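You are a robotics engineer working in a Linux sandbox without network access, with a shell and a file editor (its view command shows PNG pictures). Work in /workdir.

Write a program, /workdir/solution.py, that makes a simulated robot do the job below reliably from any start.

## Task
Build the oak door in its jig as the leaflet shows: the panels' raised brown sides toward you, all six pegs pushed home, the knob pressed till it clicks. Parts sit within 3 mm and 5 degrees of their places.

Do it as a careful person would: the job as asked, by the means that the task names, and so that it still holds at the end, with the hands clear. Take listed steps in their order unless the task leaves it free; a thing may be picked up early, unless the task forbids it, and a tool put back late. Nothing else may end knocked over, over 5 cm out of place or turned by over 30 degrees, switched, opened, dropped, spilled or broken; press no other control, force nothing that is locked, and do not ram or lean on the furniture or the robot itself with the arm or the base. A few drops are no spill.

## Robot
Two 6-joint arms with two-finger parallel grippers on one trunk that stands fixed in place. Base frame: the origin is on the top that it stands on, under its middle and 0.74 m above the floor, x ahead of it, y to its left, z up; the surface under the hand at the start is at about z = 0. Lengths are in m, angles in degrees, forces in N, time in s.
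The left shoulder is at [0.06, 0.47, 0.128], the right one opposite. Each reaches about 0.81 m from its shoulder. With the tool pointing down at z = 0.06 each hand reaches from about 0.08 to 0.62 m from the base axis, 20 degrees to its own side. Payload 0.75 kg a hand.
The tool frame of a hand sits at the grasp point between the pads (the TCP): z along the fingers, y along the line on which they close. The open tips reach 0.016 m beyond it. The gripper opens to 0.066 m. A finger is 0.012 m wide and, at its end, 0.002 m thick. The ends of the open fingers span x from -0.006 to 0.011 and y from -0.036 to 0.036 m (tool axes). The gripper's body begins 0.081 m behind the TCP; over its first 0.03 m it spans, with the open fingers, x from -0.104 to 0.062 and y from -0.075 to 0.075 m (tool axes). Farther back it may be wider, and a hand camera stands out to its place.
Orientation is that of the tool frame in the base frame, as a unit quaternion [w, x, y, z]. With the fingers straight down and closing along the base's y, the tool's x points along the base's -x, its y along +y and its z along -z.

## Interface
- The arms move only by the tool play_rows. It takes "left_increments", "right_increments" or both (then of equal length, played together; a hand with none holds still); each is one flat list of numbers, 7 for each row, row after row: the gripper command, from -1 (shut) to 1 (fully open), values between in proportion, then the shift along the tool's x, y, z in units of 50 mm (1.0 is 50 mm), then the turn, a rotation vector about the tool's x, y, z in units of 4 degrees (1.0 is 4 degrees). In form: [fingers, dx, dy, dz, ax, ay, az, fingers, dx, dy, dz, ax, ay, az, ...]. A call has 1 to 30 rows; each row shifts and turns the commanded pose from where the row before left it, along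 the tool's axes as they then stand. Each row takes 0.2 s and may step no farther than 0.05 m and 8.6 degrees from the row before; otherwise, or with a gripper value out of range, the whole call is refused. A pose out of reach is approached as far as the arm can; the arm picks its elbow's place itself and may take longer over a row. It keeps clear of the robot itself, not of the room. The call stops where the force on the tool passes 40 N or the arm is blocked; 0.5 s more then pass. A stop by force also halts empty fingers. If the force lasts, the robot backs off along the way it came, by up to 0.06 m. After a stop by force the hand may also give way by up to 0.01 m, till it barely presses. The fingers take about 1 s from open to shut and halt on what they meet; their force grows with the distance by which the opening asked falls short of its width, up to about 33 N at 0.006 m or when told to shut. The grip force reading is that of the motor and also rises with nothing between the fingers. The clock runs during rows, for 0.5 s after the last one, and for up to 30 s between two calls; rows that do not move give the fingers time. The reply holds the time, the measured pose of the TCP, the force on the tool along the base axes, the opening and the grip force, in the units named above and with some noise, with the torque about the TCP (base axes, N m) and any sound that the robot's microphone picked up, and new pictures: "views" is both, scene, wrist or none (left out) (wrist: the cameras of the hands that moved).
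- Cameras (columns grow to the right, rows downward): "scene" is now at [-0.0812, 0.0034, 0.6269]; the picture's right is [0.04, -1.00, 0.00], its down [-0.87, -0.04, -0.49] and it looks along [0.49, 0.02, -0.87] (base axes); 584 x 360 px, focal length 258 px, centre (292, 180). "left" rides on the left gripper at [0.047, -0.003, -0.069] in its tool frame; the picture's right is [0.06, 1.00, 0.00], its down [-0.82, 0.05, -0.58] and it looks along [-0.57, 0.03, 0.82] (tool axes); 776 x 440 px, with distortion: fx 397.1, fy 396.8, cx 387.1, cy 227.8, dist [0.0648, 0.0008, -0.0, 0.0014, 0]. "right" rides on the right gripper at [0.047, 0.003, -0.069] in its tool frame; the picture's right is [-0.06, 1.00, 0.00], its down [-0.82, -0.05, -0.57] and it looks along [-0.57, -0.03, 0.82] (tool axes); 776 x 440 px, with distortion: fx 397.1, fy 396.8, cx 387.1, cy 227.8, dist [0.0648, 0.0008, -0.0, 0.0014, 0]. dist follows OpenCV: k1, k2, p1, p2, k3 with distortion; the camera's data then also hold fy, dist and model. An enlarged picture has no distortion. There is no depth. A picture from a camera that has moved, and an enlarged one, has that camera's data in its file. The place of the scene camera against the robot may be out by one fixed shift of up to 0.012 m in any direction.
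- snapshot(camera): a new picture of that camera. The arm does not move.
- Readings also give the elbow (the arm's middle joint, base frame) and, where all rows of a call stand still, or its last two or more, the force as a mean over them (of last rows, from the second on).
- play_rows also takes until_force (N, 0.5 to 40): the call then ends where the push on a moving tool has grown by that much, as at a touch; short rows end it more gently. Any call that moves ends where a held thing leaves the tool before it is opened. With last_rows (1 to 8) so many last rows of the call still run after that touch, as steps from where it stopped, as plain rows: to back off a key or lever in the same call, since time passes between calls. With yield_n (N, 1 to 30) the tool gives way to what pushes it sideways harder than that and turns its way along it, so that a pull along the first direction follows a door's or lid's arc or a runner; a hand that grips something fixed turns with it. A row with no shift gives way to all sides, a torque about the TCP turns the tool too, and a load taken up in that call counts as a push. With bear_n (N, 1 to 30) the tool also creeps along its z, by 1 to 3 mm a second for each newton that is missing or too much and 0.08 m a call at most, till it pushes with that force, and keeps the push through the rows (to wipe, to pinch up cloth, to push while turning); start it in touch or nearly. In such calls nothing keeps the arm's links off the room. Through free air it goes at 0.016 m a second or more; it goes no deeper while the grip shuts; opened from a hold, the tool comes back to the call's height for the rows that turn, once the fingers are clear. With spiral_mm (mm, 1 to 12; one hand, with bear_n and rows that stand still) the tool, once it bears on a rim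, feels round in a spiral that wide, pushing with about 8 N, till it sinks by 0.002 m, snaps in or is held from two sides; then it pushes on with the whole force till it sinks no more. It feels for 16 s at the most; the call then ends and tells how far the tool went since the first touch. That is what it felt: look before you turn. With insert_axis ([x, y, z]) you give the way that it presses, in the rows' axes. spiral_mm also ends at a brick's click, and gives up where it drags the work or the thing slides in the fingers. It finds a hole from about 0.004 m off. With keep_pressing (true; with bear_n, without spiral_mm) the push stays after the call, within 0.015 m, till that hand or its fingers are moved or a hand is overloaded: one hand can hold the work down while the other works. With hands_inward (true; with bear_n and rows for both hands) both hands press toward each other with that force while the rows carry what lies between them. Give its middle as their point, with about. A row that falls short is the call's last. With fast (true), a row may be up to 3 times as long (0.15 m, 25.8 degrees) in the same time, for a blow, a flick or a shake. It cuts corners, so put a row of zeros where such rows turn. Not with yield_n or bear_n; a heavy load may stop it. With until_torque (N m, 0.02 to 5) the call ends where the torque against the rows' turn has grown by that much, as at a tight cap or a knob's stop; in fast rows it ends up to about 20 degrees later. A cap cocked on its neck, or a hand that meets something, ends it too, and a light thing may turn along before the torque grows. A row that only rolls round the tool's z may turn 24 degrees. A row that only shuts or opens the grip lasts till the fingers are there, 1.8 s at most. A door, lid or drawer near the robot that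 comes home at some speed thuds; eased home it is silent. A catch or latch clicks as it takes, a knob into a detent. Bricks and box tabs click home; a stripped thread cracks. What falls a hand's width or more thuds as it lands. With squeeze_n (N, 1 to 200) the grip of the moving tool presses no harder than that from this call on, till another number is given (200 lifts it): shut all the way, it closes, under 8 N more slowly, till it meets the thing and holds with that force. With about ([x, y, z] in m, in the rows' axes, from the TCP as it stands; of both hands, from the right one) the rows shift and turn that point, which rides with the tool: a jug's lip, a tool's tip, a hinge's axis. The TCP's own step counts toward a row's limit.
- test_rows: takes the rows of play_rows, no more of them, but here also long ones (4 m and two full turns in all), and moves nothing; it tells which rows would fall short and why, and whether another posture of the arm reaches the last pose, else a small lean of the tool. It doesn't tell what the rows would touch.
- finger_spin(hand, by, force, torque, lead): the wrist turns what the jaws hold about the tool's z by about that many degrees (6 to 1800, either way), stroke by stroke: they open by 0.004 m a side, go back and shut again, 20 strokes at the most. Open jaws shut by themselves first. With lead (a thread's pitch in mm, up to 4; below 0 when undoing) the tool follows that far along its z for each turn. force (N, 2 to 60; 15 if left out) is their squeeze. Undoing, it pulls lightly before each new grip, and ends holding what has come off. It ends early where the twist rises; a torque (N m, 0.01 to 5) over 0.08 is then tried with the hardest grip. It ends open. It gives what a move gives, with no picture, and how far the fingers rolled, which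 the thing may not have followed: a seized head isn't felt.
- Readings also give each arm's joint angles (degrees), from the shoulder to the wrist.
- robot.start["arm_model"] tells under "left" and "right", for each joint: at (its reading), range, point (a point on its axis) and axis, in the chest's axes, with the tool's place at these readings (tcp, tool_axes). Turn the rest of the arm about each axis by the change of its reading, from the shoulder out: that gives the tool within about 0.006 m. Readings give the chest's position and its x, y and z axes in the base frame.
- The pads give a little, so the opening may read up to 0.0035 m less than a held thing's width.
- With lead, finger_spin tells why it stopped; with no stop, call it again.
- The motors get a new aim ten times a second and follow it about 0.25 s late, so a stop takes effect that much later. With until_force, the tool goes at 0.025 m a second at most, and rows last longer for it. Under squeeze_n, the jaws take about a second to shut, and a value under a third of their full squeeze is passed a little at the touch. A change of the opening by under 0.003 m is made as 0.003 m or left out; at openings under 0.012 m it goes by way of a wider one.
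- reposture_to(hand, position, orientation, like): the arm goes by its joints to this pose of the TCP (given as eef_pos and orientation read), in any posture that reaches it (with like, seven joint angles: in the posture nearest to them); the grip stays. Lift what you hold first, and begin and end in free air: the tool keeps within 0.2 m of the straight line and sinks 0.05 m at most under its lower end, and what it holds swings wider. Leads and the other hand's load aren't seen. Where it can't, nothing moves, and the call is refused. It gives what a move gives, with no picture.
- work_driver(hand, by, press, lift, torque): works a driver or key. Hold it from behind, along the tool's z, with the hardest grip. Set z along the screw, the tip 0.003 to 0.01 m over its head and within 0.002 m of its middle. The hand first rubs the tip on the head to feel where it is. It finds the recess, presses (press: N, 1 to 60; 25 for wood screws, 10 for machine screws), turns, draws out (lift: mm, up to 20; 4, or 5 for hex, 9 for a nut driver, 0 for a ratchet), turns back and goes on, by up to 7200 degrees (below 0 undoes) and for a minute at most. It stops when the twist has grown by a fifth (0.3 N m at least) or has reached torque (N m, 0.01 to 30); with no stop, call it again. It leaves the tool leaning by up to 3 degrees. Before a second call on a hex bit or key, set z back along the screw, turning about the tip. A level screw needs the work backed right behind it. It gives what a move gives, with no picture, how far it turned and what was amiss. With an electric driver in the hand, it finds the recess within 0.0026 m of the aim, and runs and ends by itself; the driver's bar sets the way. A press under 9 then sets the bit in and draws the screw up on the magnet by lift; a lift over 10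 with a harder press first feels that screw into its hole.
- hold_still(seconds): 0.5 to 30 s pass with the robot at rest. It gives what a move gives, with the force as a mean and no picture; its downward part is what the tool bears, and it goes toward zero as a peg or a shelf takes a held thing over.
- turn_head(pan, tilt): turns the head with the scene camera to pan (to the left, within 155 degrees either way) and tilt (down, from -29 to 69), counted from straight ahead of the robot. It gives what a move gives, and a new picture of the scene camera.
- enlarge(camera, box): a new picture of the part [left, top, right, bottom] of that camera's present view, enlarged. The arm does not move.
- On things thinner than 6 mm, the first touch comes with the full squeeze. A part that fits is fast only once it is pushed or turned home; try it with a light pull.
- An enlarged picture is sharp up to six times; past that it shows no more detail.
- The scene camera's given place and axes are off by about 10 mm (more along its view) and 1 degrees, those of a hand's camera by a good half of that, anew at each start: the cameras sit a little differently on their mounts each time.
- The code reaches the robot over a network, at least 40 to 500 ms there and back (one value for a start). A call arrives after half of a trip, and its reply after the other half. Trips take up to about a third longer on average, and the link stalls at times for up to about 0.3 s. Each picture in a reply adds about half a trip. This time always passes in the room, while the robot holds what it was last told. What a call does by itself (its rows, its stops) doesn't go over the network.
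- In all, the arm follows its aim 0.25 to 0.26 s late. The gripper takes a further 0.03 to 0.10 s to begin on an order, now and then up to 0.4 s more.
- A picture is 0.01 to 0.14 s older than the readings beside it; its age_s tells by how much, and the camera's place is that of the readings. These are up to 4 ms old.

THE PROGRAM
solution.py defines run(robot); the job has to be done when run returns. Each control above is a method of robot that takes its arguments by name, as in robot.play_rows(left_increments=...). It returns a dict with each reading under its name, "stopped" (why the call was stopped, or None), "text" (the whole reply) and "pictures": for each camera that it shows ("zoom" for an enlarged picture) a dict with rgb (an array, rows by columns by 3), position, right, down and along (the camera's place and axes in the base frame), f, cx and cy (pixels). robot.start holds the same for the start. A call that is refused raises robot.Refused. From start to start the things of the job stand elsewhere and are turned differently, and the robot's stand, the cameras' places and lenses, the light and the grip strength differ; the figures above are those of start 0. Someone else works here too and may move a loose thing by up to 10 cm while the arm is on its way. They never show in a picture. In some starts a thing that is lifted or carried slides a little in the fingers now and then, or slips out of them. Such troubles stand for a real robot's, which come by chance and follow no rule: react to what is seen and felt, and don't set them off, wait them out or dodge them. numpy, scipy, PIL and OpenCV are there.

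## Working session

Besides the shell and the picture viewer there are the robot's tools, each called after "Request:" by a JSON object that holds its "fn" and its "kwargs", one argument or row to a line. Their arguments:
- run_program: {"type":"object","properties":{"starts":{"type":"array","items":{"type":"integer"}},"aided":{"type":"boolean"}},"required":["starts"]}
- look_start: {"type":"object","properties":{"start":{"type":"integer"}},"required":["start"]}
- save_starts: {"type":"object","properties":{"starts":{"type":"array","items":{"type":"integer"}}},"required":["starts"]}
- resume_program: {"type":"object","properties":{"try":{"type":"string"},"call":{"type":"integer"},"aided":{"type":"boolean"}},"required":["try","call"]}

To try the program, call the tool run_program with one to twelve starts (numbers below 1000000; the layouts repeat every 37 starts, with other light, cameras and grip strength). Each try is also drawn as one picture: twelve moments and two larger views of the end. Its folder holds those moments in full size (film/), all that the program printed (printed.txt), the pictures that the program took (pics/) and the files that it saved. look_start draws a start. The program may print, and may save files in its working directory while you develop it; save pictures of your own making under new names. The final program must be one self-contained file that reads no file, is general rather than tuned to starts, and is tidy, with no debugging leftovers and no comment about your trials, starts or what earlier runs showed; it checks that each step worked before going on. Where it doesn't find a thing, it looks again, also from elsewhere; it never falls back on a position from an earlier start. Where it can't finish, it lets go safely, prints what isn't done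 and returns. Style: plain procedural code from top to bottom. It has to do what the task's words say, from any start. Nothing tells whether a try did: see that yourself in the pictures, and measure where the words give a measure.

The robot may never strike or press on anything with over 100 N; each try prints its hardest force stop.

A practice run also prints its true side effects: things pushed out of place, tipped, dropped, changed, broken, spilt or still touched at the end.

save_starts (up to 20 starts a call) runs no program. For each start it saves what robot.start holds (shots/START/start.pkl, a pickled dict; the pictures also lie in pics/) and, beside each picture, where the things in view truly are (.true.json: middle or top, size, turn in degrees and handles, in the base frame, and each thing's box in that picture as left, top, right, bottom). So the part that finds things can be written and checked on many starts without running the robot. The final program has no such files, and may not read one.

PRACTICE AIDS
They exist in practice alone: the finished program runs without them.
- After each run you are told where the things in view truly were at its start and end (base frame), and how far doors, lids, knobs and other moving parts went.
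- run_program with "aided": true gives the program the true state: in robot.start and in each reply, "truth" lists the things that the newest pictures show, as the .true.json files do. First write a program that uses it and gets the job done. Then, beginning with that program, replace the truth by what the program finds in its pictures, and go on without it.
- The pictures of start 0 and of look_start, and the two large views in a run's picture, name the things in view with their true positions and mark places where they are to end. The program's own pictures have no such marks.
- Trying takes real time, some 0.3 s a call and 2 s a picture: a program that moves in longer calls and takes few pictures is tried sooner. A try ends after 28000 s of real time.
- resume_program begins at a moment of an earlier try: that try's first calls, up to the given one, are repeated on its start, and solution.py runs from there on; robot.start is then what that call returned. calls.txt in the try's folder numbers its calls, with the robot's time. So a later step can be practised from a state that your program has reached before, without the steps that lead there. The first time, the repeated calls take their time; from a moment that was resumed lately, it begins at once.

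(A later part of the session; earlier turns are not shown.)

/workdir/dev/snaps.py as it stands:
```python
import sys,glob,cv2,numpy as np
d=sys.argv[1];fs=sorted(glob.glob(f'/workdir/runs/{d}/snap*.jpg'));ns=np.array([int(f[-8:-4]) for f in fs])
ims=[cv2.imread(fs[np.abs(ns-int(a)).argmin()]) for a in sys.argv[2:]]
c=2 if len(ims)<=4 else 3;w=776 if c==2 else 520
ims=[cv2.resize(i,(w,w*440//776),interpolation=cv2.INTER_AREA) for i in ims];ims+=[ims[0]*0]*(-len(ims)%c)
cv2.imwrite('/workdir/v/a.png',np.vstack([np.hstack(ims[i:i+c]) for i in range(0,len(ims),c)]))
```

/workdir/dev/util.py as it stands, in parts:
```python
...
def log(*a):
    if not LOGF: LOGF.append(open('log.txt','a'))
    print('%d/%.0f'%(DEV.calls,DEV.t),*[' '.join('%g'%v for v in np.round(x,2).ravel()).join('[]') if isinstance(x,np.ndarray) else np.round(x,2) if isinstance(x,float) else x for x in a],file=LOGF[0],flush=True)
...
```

```bash
cd /workdir && sed -n 405,431p runs/024_start26/log.txt | cut -c1-150 | sed 's/ sd \[.*//'; echo; sed -n 24,48p runs/024_start17/log.txt | cut -c1-150 | sed 's/ sd \[.*//'; cat src/h_move.py
```

```text
621/1400   fit peg 2 0.89 0.88 62 [0.3 0.4 -0.3 0 -0.5 -0.3]
621/1400  seated peg 2 True [0.3 0.4 -0.6 0 -2 -0.3]
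623/1416 PLAN peg 3 left hole False 2.64 grip 1 [-10 0 0] tool z [0.29 -0 -0.96]
626/1428   fit peg 3 0.85 0.59 59 [-0.3 0.3 -0.6 0 -1.1 0.2]
630/1435   fit peg 3 0.86 0.74 73 [-0 -0 -0.1 -0 -0.1 0]
632/1438   fit peg 3 0.68 0.46 77 [0.1 -0 0 0 -0.3 -0.1]
632/1438   at grip [0.8 -1.2 -0.3 -0.3 -0.7 -0.3]
634/1441   shut 13.3
636/1444   fit peg 3 0.75 0.48 104 [-0.1 0.7 0.3 -0.1 -2 0.2]
639/1456   fit peg 3 0.76 0.47 104 [-0.1 -0.1 0.9 0.1 0.2 -0.2]
639/1456   wrist [-0 -0 0 -0 0 0]
641/1460   fit peg 3 0.76 0.63 105 [-0 0 0.1 0 0.5 0]
641/1460   wrist [-1 0 -0.2 0 -0.1 0]
644/1465  lined up [0.3 -0.6 -0.4 -0.6 -0.2 -0.3]
645/1467  feed 0 [36.6 -0.5 0.2 -0.1 -0 0] F [-0.5 0.6 -2.2]
646/1469  feed 0 [34.8 -0.2 0.2 0.3 -0.2 0.1] F [0 -1.4 -0.2]
647/1471  feed 0 [34 -0.3 1.6 0.4 0.1 -0] F [-2.1 2.3 -2.9]
648/1472  feed 3 [33 -0.7 1.3 0.2 0.1 0.4] F [-2.2 0.8 -1.5]
649/1473  feed 6 [31.1 -1.3 0.7 0.2 0.4 0.4] F [-1 -1.7 -1.9]
650/1474  feed 9 [26.8 -3.2 -1.6 0.2 0.8 0.1] F [-4.1 1.6 -4.4]
651/1475  feed 9 [26.1 -3 -1.8 -0.1 0.7 -0.1] F [-8.2 5.6 -5.7]
654/1476   fit knob stile 0.42 0.61 53 [2.3 0 -0.1 0 0.2 0.2]
654/1476   fit knob stile 0.36 0.45 66 [5.2 0 -0.1 0 0.5 1]
654/1476   fit knob stile 0.58 0.56 282 [-2.7 0 -0 0 -1.4 -0.1]
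654/1476   fit peg 3 0.82 0.6 77 [0.2 0.1 0.7 0 -2 -0]
654/1476  in hole [-9.5 3.9 2.9 0 4.9 0.1] lean [-2.6 0 -0.3 0 -1.4 -0.1]
656/1481    HEARD heard: thud

66/204   fit rail 1 0.75 0.35 173 [0 0 -0.3 0.1 0.1 -0.1]
70/215   fit rail 1 0.98 0.87 151 [-0.5 0.1 0.4 0.4 0.1 -0.4]
75/224   fit rail 1 0.98 0.93 93 [0.5 1 0.4 0.3 0 0.1]
77/233 PLAN rail 3 right table False 2.6 grip 1 [0 0 0] tool z [-0 -0 -1]
79/248   fit rail 3 0.94 0.72 125 [0.1 -0.4 -0.2 0.4 0.3 0.1]
81/251   fit rail 3 0.87 0.66 148 [0 0.1 -0.1 -0 0 0]
83/254   fit rail 3 0.83 0.57 164 [0.2 0.3 0.1 0 0.1 0]
83/254   at grip [-0.2 0.2 -1.2 -0.2 0.2 -0.1]
85/257   shut 44.5
88/260   fit rail 3 0.87 0.58 277 [0.3 0.3 0.4 0.4 -0.3 -0]
91/268   fit rail 3 0.93 0.75 202 [0.1 -0 -0.1 -0.2 0 0]
96/275   fit rail 3 0.97 0.75 121 [1.2 -1.3 0.1 0.5 0.1 -0.2]
98/284 held back [-10 -28 105 0 95 0] [-0.61 -0.66 3.56 0.21 -3.01 -0.31]
99/285 SETBACK the right arm was held back
106/287   fit plain stile 0.99 0.99 360 [0.2 -0.1 0 0.2 -0.1 0.1]
106/287   fit knob stile 0.99 0.96 208 [0 -0.1 0 0.1 -0.2 0]
106/287   fit panel 1 0.89 0.71 72 [-0.7 0.3 -0.1 -0 0.5 0.1]
106/287   fit panel 2 0.89 0.79 90 [-0.4 -0 -0 0 0.4 -0.1]
106/287   fit rail 1 0.86 0.85 71 [-0.5 -0.5 -0 0.1 -0.3 -0]
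106/287   fit rail 2 0.75 0.73 222 [-0.3 -0.1 -0 0.2 -0.2 0.1]
106/287   fit rail 3 0.9 0.88 50 [-0.3 0.1 -0 -0.1 -0.2 -0.1]
106/287 PLAN plain stile left jig False 3.17 grip 0 [0 0 5] tool z [-0 -0.5 -0.87]
108/307   fit plain stile 0.98 0.83 197 [-0.3 -0 0.1 0 0 0]
111/311   fit plain stile 0.99 0.97 220 [0.1 -0.1 0 0 0 -0]
114/316   fit plain stile 0.99 0.91 234 [0.1 -0.1 0 0 -0 -0]


# ---------------------------------------------------------------- moving the arms
# A joint sags under weight and only starts once its command leads by its friction, so commands are given that lead.

SAG = np.array([0, 0.175, 0.08, 0.5, 0.3, 0]) * DEG
GIVE = np.array([0.3, 0.17, 0.14, 0.75, 0.42, 1.5]) * DEG
FRICTION = np.array([0.14, 0.8, 0.32, 0.15, 0.22, 0.19]) * DEG
LANDING = np.array([0.45, 0.55, 0.35]) * MM
PARK = {"left": np.array([10, -28, 105, 0, 95, 0]) * DEG, "right": np.array([-10, -28, 105, 0, 95, 0]) * DEG}


class Setback(Exception):
    """A step did not go as planned."""


def new_arm(hand, start):
    wrist = node(np.eye(4))
    tool = node(pose((0, 0, HAND_LENGTH)), wrist)
    q = read_joints(start, hand)
    given = inv(forward(IDEAL[hand], q)) @ camera_pose(start["pictures"][hand])
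    fingers = {side: [thing(hand + " finger", s, np.eye(4), tool) for s in FINGERS[side]] for side in (-1, 1)}
    limbs = [thing(hand + " limb", LIMB, np.eye(4)) for _ in range(2)]
    return Record(hand=hand, build=build_of(hand), wrist=wrist, tool=tool, given_mount=given, camera=node(given, tool),
                  fingers=fingers, limbs=limbs, parts=fingers[-1] + fingers[1] + limbs + [thing(hand + " palm", PALM, np.eye(4), tool)],
                  q=q, aim=read_pose(start, hand), lead={1: FRICTION.copy(), -1: -FRICTION}, grip=1.0, opening=OPEN,
                  force=np.zeros(3), load=None, hold=None, barred=[], sightings=[], mount_sightings=[], known=False,
                  errors=np.zeros(18), doubt=None,
                  pedestal=thing("pedestal", PEDESTAL, pose(SHOULDER[hand] * (1, 1, 0), rot_y(-90 * DEG))))


def new_cell(robot):
    arms = {hand: new_arm(hand, robot.start) for hand in HANDS}
    cell = Record(robot=robot, arms=arms, fixtures=[], parts=[], rails=[], ghosts=[], leaflet=None, clicks=0, cleared=False,
                  random=np.random.default_rng(5), frame=[thing("post", POST, np.eye(4))] + [arm.pedestal for arm in arms.values()])
    take_readings(cell, robot.start)
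    return cell


def pose_arm(arm):
    """Set the arm's nodes to its readings."""
    T, points, axes = chain(arm.build, arm.q)
    arm.wrist.local = T @ inv(arm.tool.local)
    for side, parts in arm.fingers.items():
        for part in parts:
            part.local = pose((0, side * arm.opening / 2, 0))
    for limb, a, b in zip(arm.limbs, points[1:3], points[2:4]):
        limb.local = frame(a, axes[1], b - a)


def take_readings(cell, reply):
    cell.clicks += any(line.startswith("heard") and ("click" in line or "snap" in line) for line in reply["text"].splitlines())
    for hand, arm in cell.arms.items():
        arm.q, arm.opening = read_joints(reply, hand), reply[hand + "_opening"]
        arm.force = np.array(reply[hand + "_ft_force"])
        pose_arm(arm)


def scene_of(cell):
    return cell.fixtures + cell.parts + cell.frame + ([cell.leaflet] if cell.leaflet else [])


def robot_of(cell):
    return [part for arm in cell.arms.values() for part in arm.parts]


def other_arm(cell, arm):
    return cell.arms[OTHER[arm.hand]]


def sag(arm, q):
    return -SAG * weight_torques(arm.build, q, arm.load.mass if arm.load else 0.0)


def resting_command(arm, q):
    return q + sag(arm, q) + (arm.lead[1] + arm.lead[-1]) / 2


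def command_afresh(cell, arm):
    """Tell the arm to stay where it is, so that its commanded pose is known again."""
    q = resting_command(arm, arm.q)
    T = forward(IDEAL[arm.hand], q)
    x, y, z, w = Rotation.from_matrix(T[:3, :3]).as_quat().tolist()
    try:
        take_readings(cell, cell.robot.reposture_to(hand=arm.hand, position=T[:3, 3].tolist(), orientation=[w, x, y, z],
                                                    like=np.insert(q * MIRROR[arm.hand] / DEG, 2, 0).tolist()))
        arm.aim = T
    except cell.robot.Refused:
        arm.aim = forward(IDEAL[arm.hand], arm.q)


def play(cell, arm, commands):
    """Play joint commands as rows. Raises a Setback where the robot stops them."""
    aims = [arm.aim]
    for q in commands:
        T, before = forward(IDEAL[arm.hand], q), aims[-1]
        step = gap(before, T)
        count = 1 + int(max(norm(step[:3]) / 0.048, norm(step[3:]) / (8.4 * DEG)))
        aims += [nudged(before, step * (k + 1) / count) for k in range(count)]
    for first in range(0, len(aims) - 1, 30):
        batch = aims[first:first + 31]
        rows = []
        for a, b in zip(batch, batch[1:]):
            step = inv(a) @ b
            rows += [arm.grip] + (step[:3, 3] / 0.05).tolist() + (rotvec(step) / (4 * DEG)).tolist()
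        reply = cell.robot.play_rows(**{arm.hand + "_increments": rows}, views="none")
        arm.aim = batch[-1]
        take_readings(cell, reply)
        if reply["stopped"]:
            command_afresh(cell, arm)
            raise Setback("the %s arm was stopped: %s" % (arm.hand, reply["stopped"]))


def paced(way, pace):
    """The way cut into rows of at most pace, eased in and out."""
    lengths = [max(travel(a, b), 0.3 * (norm((b - a)[3:]) + 0.7 * norm((b - a)[:3]))) for a, b in zip(way, way[1:])]
    marks = np.r_[0, np.cumsum(lengths)]
    count = int(marks[-1] / pace + 2)
    speeds = np.minimum(1, np.minimum(np.arange(count) + 1, count - np.arange(count)) / 2.5)
    at = np.cumsum(speeds) / speeds.sum() * marks[-1]
    return np.column_stack([np.interp(at, marks, joint) for joint in np.array(way).T])


def follow(cell, arm, way, pace=0.04, free=True, boost=0.0):
    """Go along the joint sets from where the arm is, with boost more on the commands. Gives how far the joints fell short."""
    begin = arm.q
    rows = paced([begin] + list(way), pace)
    reached, heading, commands = begin.copy(), np.zeros(6), []
    for q in rows:
        moves = np.abs(q - reached) > 0.025 * DEG
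        heading = np.where(moves, np.sign(q - reached), heading)
        reached = np.where(moves, q, reached)
        lead = np.where(heading > 0, arm.lead[1], np.where(heading < 0, arm.lead[-1], (arm.lead[1] + arm.lead[-1]) / 2))
        commands.append(q + sag(arm, q) + lead + np.clip(boost, -0.7 * DEG, 0.7 * DEG))
    play(cell, arm, commands + [commands[-1], resting_command(arm, rows[-1])])
    short = rows[-1] - arm.q
    if free and travel(rows[-1], arm.q) > 0.03:
        log("held back", rows[-1] / DEG, short / DEG)
        arm.barred.append(rows[-1])
        command_afresh(cell, arm)
        raise Setback("the %s arm was held back" % arm.hand)
    if free and arm.q[2] > STRETCHED:
        learn_leads(arm, heading, short, np.abs(arm.q - begin) < 0.02 * DEG)
    return short


def learn_leads(arm, heading, short, stuck):
    """Mend the joints' leads by the outcome of a move through free air."""
    lesson = np.clip(np.where(stuck, short + 0.25 * FRICTION * heading, 0.6 * short), -0.6 * DEG, 0.6 * DEG)
    for side in (-1, 1):
        arm.lead[side] += lesson * np.where(heading == side, 1, np.where(heading == 0, 0, 0.3))
    middle = np.clip((arm.lead[1] + arm.lead[-1]) / 2, -1.2 * DEG, 1.2 * DEG)
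    half = np.clip((arm.lead[1] - arm.lead[-1]) / 2, 0.3 * FRICTION, 2.2 * FRICTION)
    arm.lead = {1: middle + half, -1: middle - half}


def relax(cell, arm):
    """Stop pushing on whatever the hand touches."""
    play(cell, arm, [resting_command(arm, arm.q)])


def line_to(arm, goal, begin=None):
    """The joint sets along the straight way of the tool to the goal, or None."""
    begin = place(arm.tool) if begin is None else begin
    step = gap(begin, goal)
    count = 1 + int(max(norm(step[:3]) / 0.008, norm(step[3:]) / (3 * DEG)))
    way = [posture(arm.build, nudged(begin, step * k / count), -2 * DEG) for k in range(count + 1)]
    if any(q is None for q in way) or np.abs(np.diff(way, axis=0)).max() > 14 * DEG:
        return None
    return way[1:]


def slide(cell, arm, goal, pace=0.012, free=True, via=None, boost=0.0):
    legs = [line_to(arm, goal)] if via is None else [line_to(arm, via), line_to(arm, goal, via)]
    if None in legs:
        raise Setback("the %s arm can't move straight there" % arm.hand)
    return follow(cell, arm, sum(legs, []), pace, free, boost)


def miss_of(arm, goal, point):
    """The shift at the point (given at the goal), and the turn, that the tool lacks to be at the goal."""
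    T = place(arm.tool)
    return np.r_[point - apply(T @ inv(goal), point), gap(T, goal)[3:]]


def step_toward(arm, goal, point, weights):
    """The joint set for a small step to the goal. Large joints that would add more error than they mend stay at rest."""
    miss = miss_of(arm, goal, point)
    rates, best = weights @ joint_rates(arm.build, arm.q, point - miss[:3]), None
    for resting in ((), (0,), (1,), (1, 2), (0, 1), (0, 1, 2)):
        used = rates * [j not in resting for j in range(6)]
        step = np.linalg.solve(used.T @ used + 1e-5 * np.eye(6), used.T @ weights @ miss)
        cost = norm(used @ step - weights @ miss) ** 2 + sum(LANDING[j] ** 2 for j in range(3) if j not in resting)
        if best is None or cost < best[0]:
            best = cost, step
    return arm.q + best[1]


def miss_weights(lever, axis=None):
    """Weighs a turn as the shift that it makes at that distance, and a shift along the axis lightly."""
    weights = np.diag([1.0, 1.0, 1.0, lever, lever, lever])
    if axis is not None:
        weights[:3, :3] -= 0.7 * np.outer(axis, axis)
    return weights


def home_in(cell, arm, goal, point, weights, near, tries):
    """Bring the tool to the goal in small steps, till the point (given at the goal) is that near its place."""
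    for _ in range(tries):
        if norm(weights @ miss_of(arm, goal, point)) < near:
            return
        follow(cell, arm, [step_toward(arm, goal, point, weights)], 0.012)


def feed(cell, arm, goal, point, axis, most):
    """Step the tool along the axis to the goal, at which the point is given. Held up, it pushes with up to most, or till a click."""
    force, clicks = 0, cell.clicks
    for _ in range(40):
        left = miss_of(arm, goal, point)[:3] @ axis
        if left < 1 * MM or force > most or cell.clicks > clicks:
            break
        back = -axis * max(0, left - (1 if force else 4) * MM)
        q = step_toward(arm, shifted(goal, back), point + back, miss_weights(0.04, axis))
        if force:
            play(cell, arm, [resting_command(arm, q) + GIVE * (force * axis @ joint_rates(arm.build, q, point + back)[:3])] * 2)
        else:
            follow(cell, arm, [q], 0.006, False)
        log(" feed", force, mm(miss_of(arm, goal, point)), "F", arm.force)
        if left - miss_of(arm, goal, point)[:3] @ axis < min(left / 2, (2 if force else 1.2) * MM):
            force += 3 if force < 12 else 4
    relax(cell, arm)


def feel_round(cell, arm, goal, point, axis):
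    """Push lightly toward the goal and lead the point round in a widening spiral, mostly by the wrist, till it sinks."""
    left = miss_of(arm, goal, point)[:3] @ axis
    q = step_toward(arm, shifted(goal, -axis * left), point - axis * left, miss_weights(0.04, axis))
    rates, use = joint_rates(arm.build, q, point - axis * left)[:3], np.array([0.12, 0, 0.08, 1, 1, 0])
    across = miss_weights(0, axis)[:3, :3] @ rates * use
    turns = use[:, None] * across.T @ np.linalg.inv(across @ across.T + 0.015 ** 2 * np.eye(3))
    middle = resting_command(arm, q) + GIVE * (3 * axis @ rates)
    for first in range(0, 42, 14):
        steps = np.array([turns @ rot(axis * k * 51 * DEG) @ unit(np.cross(axis, EZ)) * (1 + k / 15) * MM for k in range(first, first + 15)])
        play(cell, arm, middle + steps[1:] + FRICTION * np.sign(np.diff(steps, axis=0)) * (np.ptp(steps, axis=0) > 0.12 * DEG))
        log(" feel", first, mm(miss_of(arm, goal, point)))
        if left - miss_of(arm, goal, point)[:3] @ axis > 3.5 * MM:
            return


def set_fingers(cell, arm, opening):
    arm.grip = float(np.clip(2 * opening / OPEN - 1, -1, 1))
    for _ in range(3):
        before = arm.opening
        take_readings(cell, cell.robot.play_rows(**{arm.hand + "_increments": [arm.grip, 0, 0, 0, 0, 0, 0] * 2}, views="none"))
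        if abs(arm.opening - before) < 0.3 * MM or abs(arm.opening - opening) < 1 * MM:
            return


def space_for(cell, arm, without=(), opening=None):
    things = [t for t in scene_of(cell) + other_arm(cell, arm).parts if t is not arm.load and all(t is not u for u in without)]
    load = apply(inv(place(arm.tool)) @ place(arm.load), arm.load.skin) if arm.load else None
    return space_of(arm, things, arm.opening if opening is None else opening, load)


def travel_to(cell, arm, goal):
    """Go to the joint set by a way that keeps clear of all that is known."""
    space = space_for(cell, arm)
    for margin in (0.03, 0.018) if arm.known else (0.06, 0.04):
        way = clear_way(space, arm.q, goal, margin)
        if way:
            return follow(cell, arm, way[1:], 0.03 if arm.load else 0.042)
    log("no way", arm.q / DEG, goal / DEG, clearance(space, arm.q) / MM, clearance(space, goal) / MM)
    raise Setback("the %s arm found no clear way" % arm.hand)


def park(cell, arm):
    if travel(arm.q, PARK[arm.hand]) > 0.03:
        travel_to(cell, arm, PARK[arm.hand])
```

```bash
cd /workdir && cat > /tmp/ih.py <<'E'
import re,glob,numpy as np
rows=[]
for f in sorted(glob.glob('/workdir/runs/02[3-4]*/log.txt')):
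    L=open(f).read().splitlines()
    for i,l in enumerate(L):
        m=re.search(r'in hole \[(.*?)\] lean \[(.*?)\]',l)
        if m:
            a=np.array(m[1].split(),float);b=np.array(m[2].split(),float)
            nxt=next((x for x in L[i+1:i+14] if 'seated' in x or 'in hole' in x),'')
            prev=next((x for x in L[i-1:i-9:-1] if 'feed' in x),'')
            fits=[x for x in L[i-8:i] if 'fit' in x and 'stile' in x]
            q=max([float(re.search(r'stile (\S+)',x)[1]) for x in fits] or [0])
            who='knob' if 'fit knob 0' in L[i-1] or 'fit knob 1' in L[i-1] else 'peg'
            rows.append((who,np.hypot(a[1],a[2]),a[0],b[0],q,f.split('/')[3],l.split()[0],re.sub(r'.*?(seated|in hole)',r'\1',nxt)[:50]))
for r in sorted(rows,key=lambda r:(r[0],-r[1])):
    if r[1]>2.0 or r[4]<0.7: print('%s lat %.1f along %.1f lean %.1f q %.2f %s %s -> %s'%r)
print(len(rows), np.percentile([r[4] for r in rows],[5,25,50]))
E
python3 /tmp/ih.py; ./py dev/snaps.py 024_start26 654 644
```

```text
knob lat 3.0 along -0.6 lean 9.6 q 1.00 023_start16 806/1537 -> seated knob True [-0.1 -0.2 0.1 0 -0.5 -0.5]
knob lat 2.5 along -0.9 lean 10.5 q 0.88 023_start23 1103/2527 -> seated knob True [0.1 -0.3 0.2 -0 -0.4 -0.2]
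knob lat 2.4 along -11.0 lean 10.3 q 0.71 024_start20 824/1576 -> in hole [-1.7 0.3 0.4 -0.4 -0.4 -3.9] lean [10.1 0
knob lat 1.7 along -0.2 lean 8.6 q 0.53 023_start14 836/1540 -> 
peg lat 7.0 along -20.3 lean 8.7 q 0.21 024_start9 448/879 -> 
peg lat 4.9 along -9.5 lean -2.6 q 0.58 024_start26 654/1476 -> seated peg 3 False [-11.1 3.2 2.5 0 3.5 0]
peg lat 4.4 along -3.0 lean 8.1 q 0.85 024_start35 465/930 -> seated peg 1 True [-4.2 0.7 0.1 0 -2.3 -1.1]
peg lat 4.2 along -20.9 lean 11.1 q 0.67 024_start26 913/2058 -> 
peg lat 3.8 along -9.2 lean 0.8 q 0.98 024_start20 696/1317 -> seated peg 5 True [-11.1 1.4 -1.6 -0 -5.8 0.4]
peg lat 3.6 along 0.1 lean 10.1 q 0.76 024_start20 768/1447 -> seated peg 6 True [-0.6 1.4 -0.1 0 -1.7 -0.5]
peg lat 3.4 along -23.9 lean -0.7 q 0.96 024_start2 697/1426 -> 
peg lat 3.1 along -15.6 lean 10.8 q 0.73 024_start26 771/1738 -> 
peg lat 2.9 along 0.4 lean 8.5 q 0.65 024_start20 490/939 -> seated peg 1 True [-0.3 0.2 -0.2 0 -1.4 -1.4]
peg lat 2.9 along -20.8 lean 8.0 q 0.72 024_start35 451/908 -> 
peg lat 2.7 along -8.3 lean 9.8 q 0.71 024_start2 591/1218 -> seated peg 2 True [-9.5 1.8 -1.5 0.2 -6.1 -4.4]
peg lat 2.7 along -8.0 lean 0.1 q 0.98 024_start0 705/1526 -> seated peg 2 True [-8.7 -0.4 -1.2 -0.1 -6 1.8]
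peg lat 2.6 along -9.2 lean 0.8 q 0.92 024_start17 568/1211 -> seated peg 2 True [-10.5 0.1 -2 -0 -7.7 0.6]
peg lat 2.4 along -2.7 lean 11.8 q 0.68 024_start9 714/1422 -> seated peg 5 True [-1.6 1 -0.8 0 -2.8 -0.7]
peg lat 2.4 along 1.7 lean 9.8 q 0.71 023_start5 934/1751 -> seated peg 5 True [-0.8 -0.3 -0.6 -0 0.1 0.7]
peg lat 2.4 along -0.0 lean 9.1 q 0.63 024_start0 667/1443 -> seated peg 1 True [-0.9 0.2 -0.5 0 -1.4 -0.8]
peg lat 2.4 along -8.0 lean 12.5 q 0.70 024_start0 945/2032 -> seated peg 6 True [-8.8 0.2 -0.9 0.1 -5.9 -1.1]
peg lat 2.3 along -0.0 lean 9.9 q 0.83 024_start26 787/1767 -> seated peg 4 True [-0.4 1.4 -1 0 -1.4 -1.7]
peg lat 2.3 along -3.7 lean 9.9 q 0.75 024_start17 504/1060 -> seated peg 1 True [-4 0.8 -0.2 0 -1.5 -1.1]
peg lat 2.3 along 0.1 lean 8.3 q 0.88 024_start17 659/1408 -> seated peg 3 True [-0.6 1.1 -0.7 0 -1.9 -0.9]
peg lat 2.2 along 0.2 lean 0.0 q 0.99 023_start14 608/1090 -> seated peg 4 True [-0.7 0.2 -1.1 0 -2.5 0]
peg lat 2.2 along -24.1 lean 0.2 q 0.97 023_start14 430/777 -> 
peg lat 2.2 along -0.3 lean 9.0 q 0.73 024_start17 894/1914 -> seated peg 6 True [-0.1 1.2 -1.1 0 -1 -1.2]
peg lat 2.0 along -0.3 lean 10.5 q 0.75 023_start23 742/1863 -> seated peg 2 True [-0.4 -0.8 -0.8 -0 -2.3 0.6]
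peg lat 2.0 along -9.2 lean -0.1 q 0.80 024_start2 711/1447 -> seated peg 4 True [-10.5 -0.1 -1.6 0 -5.7 -0.3]
peg lat 1.6 along -16.1 lean 11.9 q 0.58 024_start9 699/1398 -> 
peg lat 1.5 along 0.2 lean 9.7 q 0.67 023_start24 457/931 -> seated peg 2 True [-0.3 -0.6 -0.9 -0 -0.6 0.2]
peg lat 1.4 along -0.2 lean 10.9 q 0.66 024_start9 467/910 -> seated peg 1 True [-0.9 -0.9 -0.6 -0 -0.9 0.5]
128 [0.6635 0.77   0.855 ]
```

View /workdir/v/a.png

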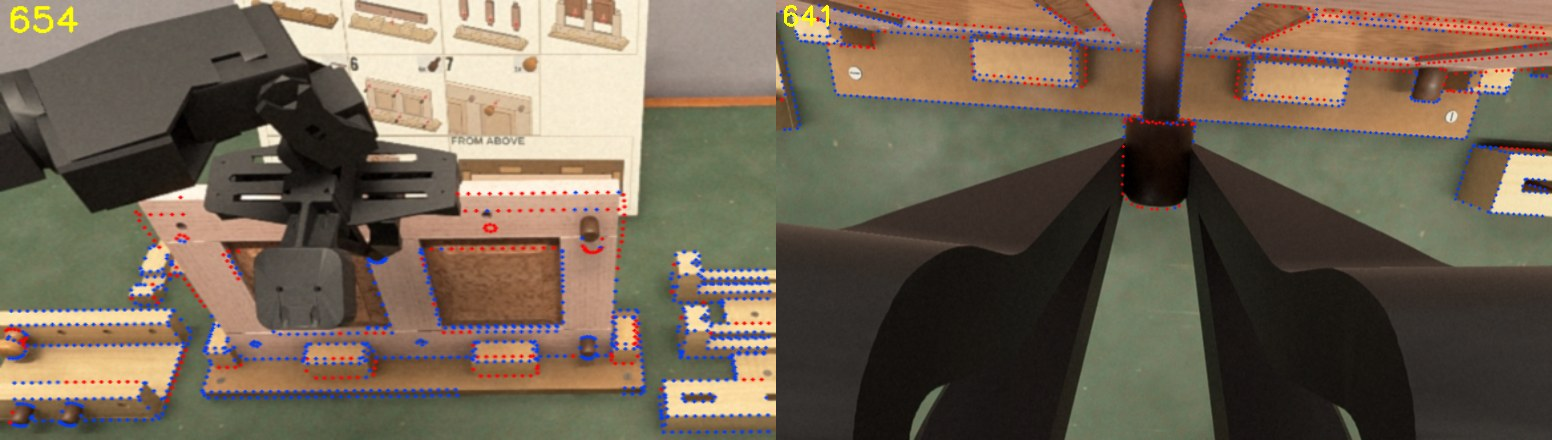

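```bash
cd /workdir && grep -h "kit" runs/024_start26/log.txt | cut -c1-100; grep -h "fit knob stile" runs/024_start26/log.txt | sed 's/ sd.*//' | sed -n 18,50p; sed -n 1,110p src/e_fit.py
```

```text
12/12 kit [343.75 127.54 0] leaflet [646.81 117.36 0]
771/1738   fit knob stile 0.72 0.85 99 [1.4 0.1 -0 -0 0.2 -0]
771/1738   fit knob stile 0.73 0.85 99 [6.5 0.1 -0.1 -0 0.6 0]
771/1738   fit knob stile 0.1 0.11 155 [7.6 0 0.3 -0 0.5 0.8]
787/1767   fit knob stile 0.83 0.92 167 [1.3 0.2 0 -0 0.2 0]
787/1767   fit knob stile 0.83 0.92 167 [6.3 0.1 -0.1 -0 0.6 0]
787/1767   fit knob stile 0.23 0.17 280 [0.8 0 -0 0 0.1 0]
913/2058   fit knob stile 0.34 0.06 161 [1.2 -0 0 0 -0.1 0.6]
913/2058   fit knob stile 0.67 0.3 122 [6.8 -0 -0 0 0.5 0]
913/2058   fit knob stile 0.22 0.24 205 [0.7 0 0.4 -0 0.1 -0]
931/2090   fit knob stile 0.79 0.75 227 [1.4 1.1 0.3 0.1 -0.1 -0.2]
931/2090   fit knob stile 0.29 0.11 281 [3.7 1 0.2 0 0.4 0.8]
931/2090   fit knob stile 0.34 0.05 241 [10.8 1 0.3 0 1 -0]
975/2187   fit knob stile 0.97 0.98 117 [0.5 0.1 -0 -0 0 0]

# ---------------------------------------------------------------- fitting shapes to pictures
# A node is a pose that may ride on another node. A thing is a node with a shape; a view is a picture on a node.

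def node(local, parent=None, **more):
    return Record(local=np.array(local), parent=parent, **more)


def thing(name, its_shape, local, parent=None):
    return node(local, parent, name=name, shape=its_shape)


def place(n):
    return n.local if n.parent is None else place(n.parent) @ n.local


def put(n, T):
    n.local = np.array(T) if n.parent is None else inv(place(n.parent)) @ T


def attach(n, parent):
    T = place(n)
    n.parent = parent
    put(n, T)


def rides_on(n, other):
    return n is not None and (n is other or rides_on(n.parent, other))


def camera_pose(picture):
    return frame(picture["position"], picture["down"], picture["along"])


def view_of(picture, camera, blockers=()):
    """blockers: the robot's parts as they stood for this picture."""
    image = cv2.GaussianBlur(np.asarray(picture["rgb"], np.float32), (0, 0), 0.6)
    return Record(image=image, camera=camera, f=picture["f"], centre=np.array([picture["cx"], picture["cy"]]) - 0.5,
                  size=np.array(image.shape[1::-1]), blockers=list(blockers))


def project(view, points):
    """Pixels and depths."""
    p = apply(inv(place(view.camera)), points)
    return view.centre + view.f * p[..., :2] / np.maximum(p[..., 2:], 1e-4), p[..., 2]


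def in_picture(view, pixels, depth, margin=2):
    return (depth > 0.015) & np.all((pixels >= margin) & (pixels <= view.size - 1 - margin), axis=-1)


def rays_through(view, pixels):
    return unit(np.column_stack([(pixels - view.centre) / view.f, np.ones(len(pixels))])) @ place(view.camera)[:3, :3].T


def cast(origin, rays, things):
    """What each ray meets first: its range, material, surface normal and the index of the thing (-1: the table)."""
    reach = np.where(rays[:, 2] < -1e-3, -origin[2] / np.minimum(rays[:, 2], -1e-3), 9.0)
    material, normal, owner = np.full(len(rays), TABLE), np.tile(EZ, (len(rays), 1)), np.full(len(rays), -1)
    for index, t in enumerate(things):
        T = place(t)
        o, d = (origin - T[:3, 3]) @ T[:3, :3], rays @ T[:3, :3]
        with np.errstate(divide="ignore", invalid="ignore"):
            a, b = (t.shape.low - o) / d, (t.shape.high - o) / d
            near = np.flatnonzero(np.maximum(np.minimum(a, b).max(1), 0) <= np.minimum(np.maximum(a, b).min(1), reach))
        if not len(near):
            continue
        d = d[near]
        for s in t.shape.solids:
            facing, room = d @ s.normals.T, s.offsets - s.normals @ o
            ranges = room / np.where(np.abs(facing) < 1e-12, 1e-12, facing)
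            entering = np.where(facing <= -1e-12, ranges, -np.inf)
            enter, leave = entering.max(1), np.where(facing > -1e-12, ranges, np.inf).min(1)
            hit = (enter < leave) & (enter > 0.012) & (enter < reach[near])
            if hit.any():
                k = near[hit]
                reach[k], material[k], owner[k] = enter[hit], s.material, index
                normal[k] = s.normals[entering[hit].argmax(1)] @ T[:3, :3].T
    return reach, material, normal, owner


def opponent(log_rgb):
    """Brightness and two colour differences, the latter weighed up since shadows leave them alone."""
    r, g, b = np.moveaxis(log_rgb, -1, 0)
    return np.stack([(r + g + b) / 3, 2.0 * (r - g), 1.5 * (g - b)], axis=-1)


def expected_colour(material, normal):
    return opponent(COLOUR[material] + np.log(0.68 + 0.32 * normal[:, 2:] * np.where(normal[:, 2:] > 0, 1, 0.5)))


def edge_samples(view, targets, things, step):
    """Points on the targets' edges that should show in the view, with the change of colour expected across each."""
    eye = place(view.camera)[:3, 3]
    found = []
    for t in targets:
        T, s = place(t), t.shape
        own_eye = (eye - T[:3, 3]) @ T[:3, :3]
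        sight = own_eye - s.points
        first, second = (sight * s.first).sum(1) > 0, (sight * s.second).sum(1) > 0
        smooth = (s.first * s.second).sum(1) > 0.87
        keep = np.where(s.is_hole, (unit(sight) * s.first).sum(1) > 0.3, np.where(smooth, first != second, first | second))
        k = np.flatnonzero(keep)
        points = apply(T, s.points[k])
        pixels, depth = project(view, points)
        along = (project(view, points + s.tangents[k] @ T[:3, :3].T * 1e-4)[0] - pixels) / 1e-4
        keep = in_picture(view, pixels, depth, 4) & (np.linalg.norm(along, axis=1) * s.spacing[k] >= step)
        k, points, pixels, along = k[keep], points[keep], pixels[keep], unit(along[keep])
        across = np.column_stack([-along[:, 1], along[:, 0]])
        inward = ((project(view, points + s.second[k] @ T[:3, :3].T * 1e-4)[0] - pixels) * across).sum(1) > 0
```

```bash
cd /workdir && cat src/g_plan.py && cat dev/ed.py && sed -n 1,60p dev/util.py | cut -c1-200
```

```text
# ---------------------------------------------------------------- finding a way
# A space is what one arm has to keep clear of, with the fingers' opening and the points of what they carry.

JOINT_REACH = np.array([0.7, 0.7, 0.5, 0.3, 0.3, 0.15])


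def space_of(arm, things, opening=OPEN, load=None):
    return Record(build=arm.build, hand=arm.hand, barred=arm.barred, boxes=boxes_of(things),
                  balls=hand_balls(opening), load=np.zeros((0, 3)) if load is None else load)


def mount_gaps(shoulder, points):
    """How far the points are outside the zone round an arm's mount, from which the robot keeps its hand."""
    p = points - shoulder * (1, 1, 0)
    plate = norm_rows(np.maximum(np.abs(p + 0.018 * EX) - (0.092, 0.076, 0.061), 0))
    return np.minimum(plate, np.hypot(norm_rows(p[:, :2]), np.maximum(p[:, 2] - 0.149, 0)) - 0.015) - 0.037


def singular_gap(q):
    """How far the arm is from having its wrist over its shoulder or its elbow straight, where rows go astray."""
    outward = UPPER_ARM * math.sin(q[1] + UPPER_BEND) + FOREARM * math.sin(q[1] + q[2])
    return min(0.6 * (outward - 0.04), 0.1 * (q[2] - JOINT_LOW[2]))


def clearance(space, q, within=0.12):
    T, points, _ = chain(space.build, q)
    ends = np.vstack([np.column_stack([apply(T, space.balls[:, :3]), space.balls[:, 3]]),
                      np.column_stack([apply(T, space.load), np.zeros(len(space.load))])])
    limb = limb_balls(points)
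    own = np.minimum(segment_gaps(ends[:, :3], points[1], points[2]) - 0.045,
                     segment_gaps(ends[:, :3], points[2], points[3] + 0.4 * (points[2] - points[3])) - 0.02)
    hand = len(space.balls)
    own[:hand] = np.minimum(own[:hand], mount_gaps(SHOULDER[space.hand], apply(forward(IDEAL[space.hand], q), space.balls[:, :3])))
    return min((box_gaps(space.boxes, ends[:, :3], within) - ends[:, 3]).min(), 6 * (own - ends[:, 3]).min(),
               (box_gaps(space.boxes, limb[:, :3], within) - limb[:, 3]).min(), singular_gap(q),
               *[travel(q, b) - 0.03 for b in space.barred])


def segment_gaps(points, a, b):
    t = np.clip((points - a) @ (b - a) / ((b - a) @ (b - a)), 0, 1)
    return norm_rows(points - a - t[:, None] * (b - a))


def travel(a, b):
    return norm((b - a) * JOINT_REACH)


def way_clear(space, q, margin):
    """Joint sets that lead from a tight place toward the clear, by small shifts of the tool."""
    way, room = [q], clearance(space, q)
    while room < margin and len(way) < 14:
        T = forward(space.build, way[-1])
        steps = [posture(space.build, shifted(T, 0.008 * unit(d)))
                 for d in [EZ, -T[:3, 2]] + [EZ * up + rot_z(a * DEG) @ EX for up in (0.3, 1.5) for a in range(0, 360, 45)]]
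        rooms = [-1 if q is None or travel(q, way[-1]) > 0.04 else clearance(space, q) - 0.0007 * (k > 0) for k, q in enumerate(steps)]
        if max(rooms) < room - 0.0003:
            break
        way.append(steps[int(np.argmax(rooms))])
        room = max(room, max(rooms))
    return way


def clear_way(space, start, goal, margin):
    """A way that first leaves a tight start, and comes to a tight goal from the clear; or None."""
    way = joint_way(space, start, goal, margin, 0)
    if way is None:
        first, last = way_clear(space, start, margin), way_clear(space, goal, margin)
        way = joint_way(space, first[-1], last[-1], margin, 500)
        return way and first[:-1] + way + last[-2::-1]
    return way


def joint_way(space, start, goal, margin, effort):
    """Joint sets between which straight joint moves keep the margin (less near a tight start or goal), or None."""
    ends = [(q, clearance(space, q) - 0.003) for q in (start, goal)]

    def spare(q):
        return clearance(space, q) - min([margin] + [room + 0.12 * travel(q, end) for end, room in ends])

    def free_until(a, b):
        done, length = 0.0, max(travel(a, b), 1e-9)
        last = a
        while True:
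            q = a + (b - a) * min(done / length, 1.0)
            room = spare(q)
            if room < 0:
                return last
            if done >= length:
                return b
            last, done = q, done + min(max(0.008, room), 0.06)

    if free_until(start, goal) is goal:
        return [start, goal]
    random = np.random.default_rng(1)
    low = np.maximum(JOINT_LOW + 0.1, np.minimum(start, goal) - 0.9)
    high = np.minimum(JOINT_HIGH - 0.1, np.maximum(start, goal) + 0.9)
    trees = [[(start, None)], [(goal, None)]]

    def grow(tree, target):
        parent = min(tree, key=lambda twig: travel(twig[0], target))
        end = free_until(parent[0], target)
        if end is target or travel(end, parent[0]) > 0.01:
            tree.append((end, parent))
            return tree[-1]
        return None

    def root_path(twig):
        return [] if twig is None else root_path(twig[1]) + [twig[0]]

    for attempt in range(effort):
        side = attempt % 2
        target = random.uniform(low, high)
        if attempt % 8 < 4:
            target = trees[side][random.integers(len(trees[side]))][0] + random.normal(size=6) * 0.2 + (0, -0.25, -0.1, 0, 0, 0)
            target = np.clip(target, JOINT_LOW + 0.1, JOINT_HIGH - 0.1)
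        first = grow(trees[side], target)
        second = first and grow(trees[1 - side], first[0])
        if second and second[0] is first[0]:
            way = root_path(first) + root_path(second)[-2::-1]
            way = way[::-1] if side else way
            for _ in range(40):
                i, j = sorted(random.choice(len(way) - 1, 2))
                a, b = (way[k] + (way[k + 1] - way[k]) * random.uniform() * random.integers(2) for k in (i, j))
                b = way[j + 1] if random.integers(2) else b
                if i < j and free_until(a, b) is b:
                    way = way[:i + 1] + [a, b] + way[j + 1:]
                    way = way[:1] + [q for before, q in zip(way, way[1:]) if travel(before, q) > 1e-6]
            return way
    return None
def sub(p,a,b):
    p='/workdir/src/'+p+'.py';s=open(p).read();assert s.count(a)==1,(p,a,s.count(a));open(p,'w').write(s.replace(a,b))
def between(p,a,b,new):
    p='/workdir/src/'+p+'.py';s=open(p).read();assert s.count(a)==1,(p,a,s.count(a));i=s.index(a);j=s.index(b,i) if b else len(s);open(p,'w').write(s[:i]+new+s[j:])
import pickle,traceback,time,zlib,base64
def dump(name,**what):
    robot=what['cell'].robot;what['cell'].robot=None
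    vs=[v for k,l in what.items() if k.endswith('views') for v in l];old=[v.image for v in vs]
    for v in vs: v.image=v.image if v.image.dtype==np.uint8 else cv2.imencode('.png',np.rint(v.image).astype(np.uint8))[1]
    pickle.dump(what,open(name+'.pkl','wb'))
    for v,o in zip(vs[::-1],old[::-1]): v.image=o
    what['cell'].robot=robot
def undump(path):
    w=pickle.load(open(path,'rb'))
    for k,l in w.items():
        if k.endswith('views'):
            for v in l:
                if v.image.dtype==np.uint8: v.image=cv2.imdecode(v.image,1).astype(np.float32)
    return w
LOGF=[];DEV=Record(calls=0,t=0,snaps=0,truth={},last=None)
def log(*a):
    if not LOGF: LOGF.append(open('log.txt','a'))
    print('%d/%.0f'%(DEV.calls,DEV.t),*[' '.join('%g'%v for v in np.round(x,2).ravel()).join('[]') if isinstance(x,np.ndarray) else np.round(x,2) if isinstance(x,float) else x for x in a],file=LOGF[0]
def mm(g): return np.round(g/slack(1,1),1)
class Counted:
    def __init__(s,r): s.r=r;s.start=r.start;s.Refused=r.Refused
    def __getattr__(s,n):
        def f(**k):
            DEV.calls+=1;o=getattr(s.r,n)(**k);DEV.t=o.get('time',DEV.t);DEV.last=o
            for l in o.get('text','').splitlines():
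                if 'sound' in l.lower() or 'hear' in l.lower(): log('   HEARD',l[:100])
            if o.get('stopped'): log('   STOP',o['stopped'])
            return o
        return f
def snap(views,cell):
    """overlay picture for the developer"""
    ims=[]
    for view in views:
        im=np.clip(view.image,0,255).astype(np.uint8)
        s=edge_samples(view,cell.parts+cell.fixtures,scene_of(cell),5)
        if len(s.owner):
            sc,off=edge_profiles(s,4);ok=(sc*(np.abs(off)<1.5)).max(1)>0.25
            for p,o in zip(s.pixels,ok): cv2.circle(im,tuple(int(round(v*16)) for v in p),14,(0,60,255) if o else (255,0,0),-1,cv2.LINE_AA,4)
        cv2.putText(im,str(DEV.calls),(5,25),0,0.9,(255,255,0),2)
        ims.append(cv2.resize(im,(776,440)))
    for k,im in enumerate(ims): cv2.imwrite('snap%04d.jpg'%(DEV.calls-len(ims)+1+k),im[...,::-1],[1,88])
MOVES=[]
_play=play
def play(cell,arm,commands):
    q0=arm.q;_play(cell,arm,commands);r=DEV.last
    MOVES.append((DEV.calls,arm.hand,q0,arm.q,np.array(commands),np.r_[r[arm.hand+'_ft_force'],r[arm.hand+'_moment']],arm.load.mass if arm.load else 0,dict(arm.lead)))
def checkpoint(cell,name):
    pickle.dump(MOVES,open('moves.pkl','wb'))
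    r=cell.robot;cell.robot=None;open('cp_%s_%d.bin'%(name,DEV.calls),'wb').write(zlib.compress(pickle.dumps((cell,{k:dict(p,rgb=np.zeros(p['rgb'].shape,np.uint8)) for k,p in r.start['pictures'].items
def restore(robot,blob):
    cell,pics=pickle.loads(zlib.decompress(base64.b64decode(blob)));cell.robot=robot;robot.start=dict(robot.start,pictures=pics);return cell
_restore=restore
def restore(robot,blob):
    cell=_restore(robot,blob)
    for p in cell.parts:
        p.pokes=getattr(p,'pokes',0)
        if p.seat is not None and not hasattr(p.seat,'play'): p.seat.play=0.0
    return cell
def truth_of(name):
```

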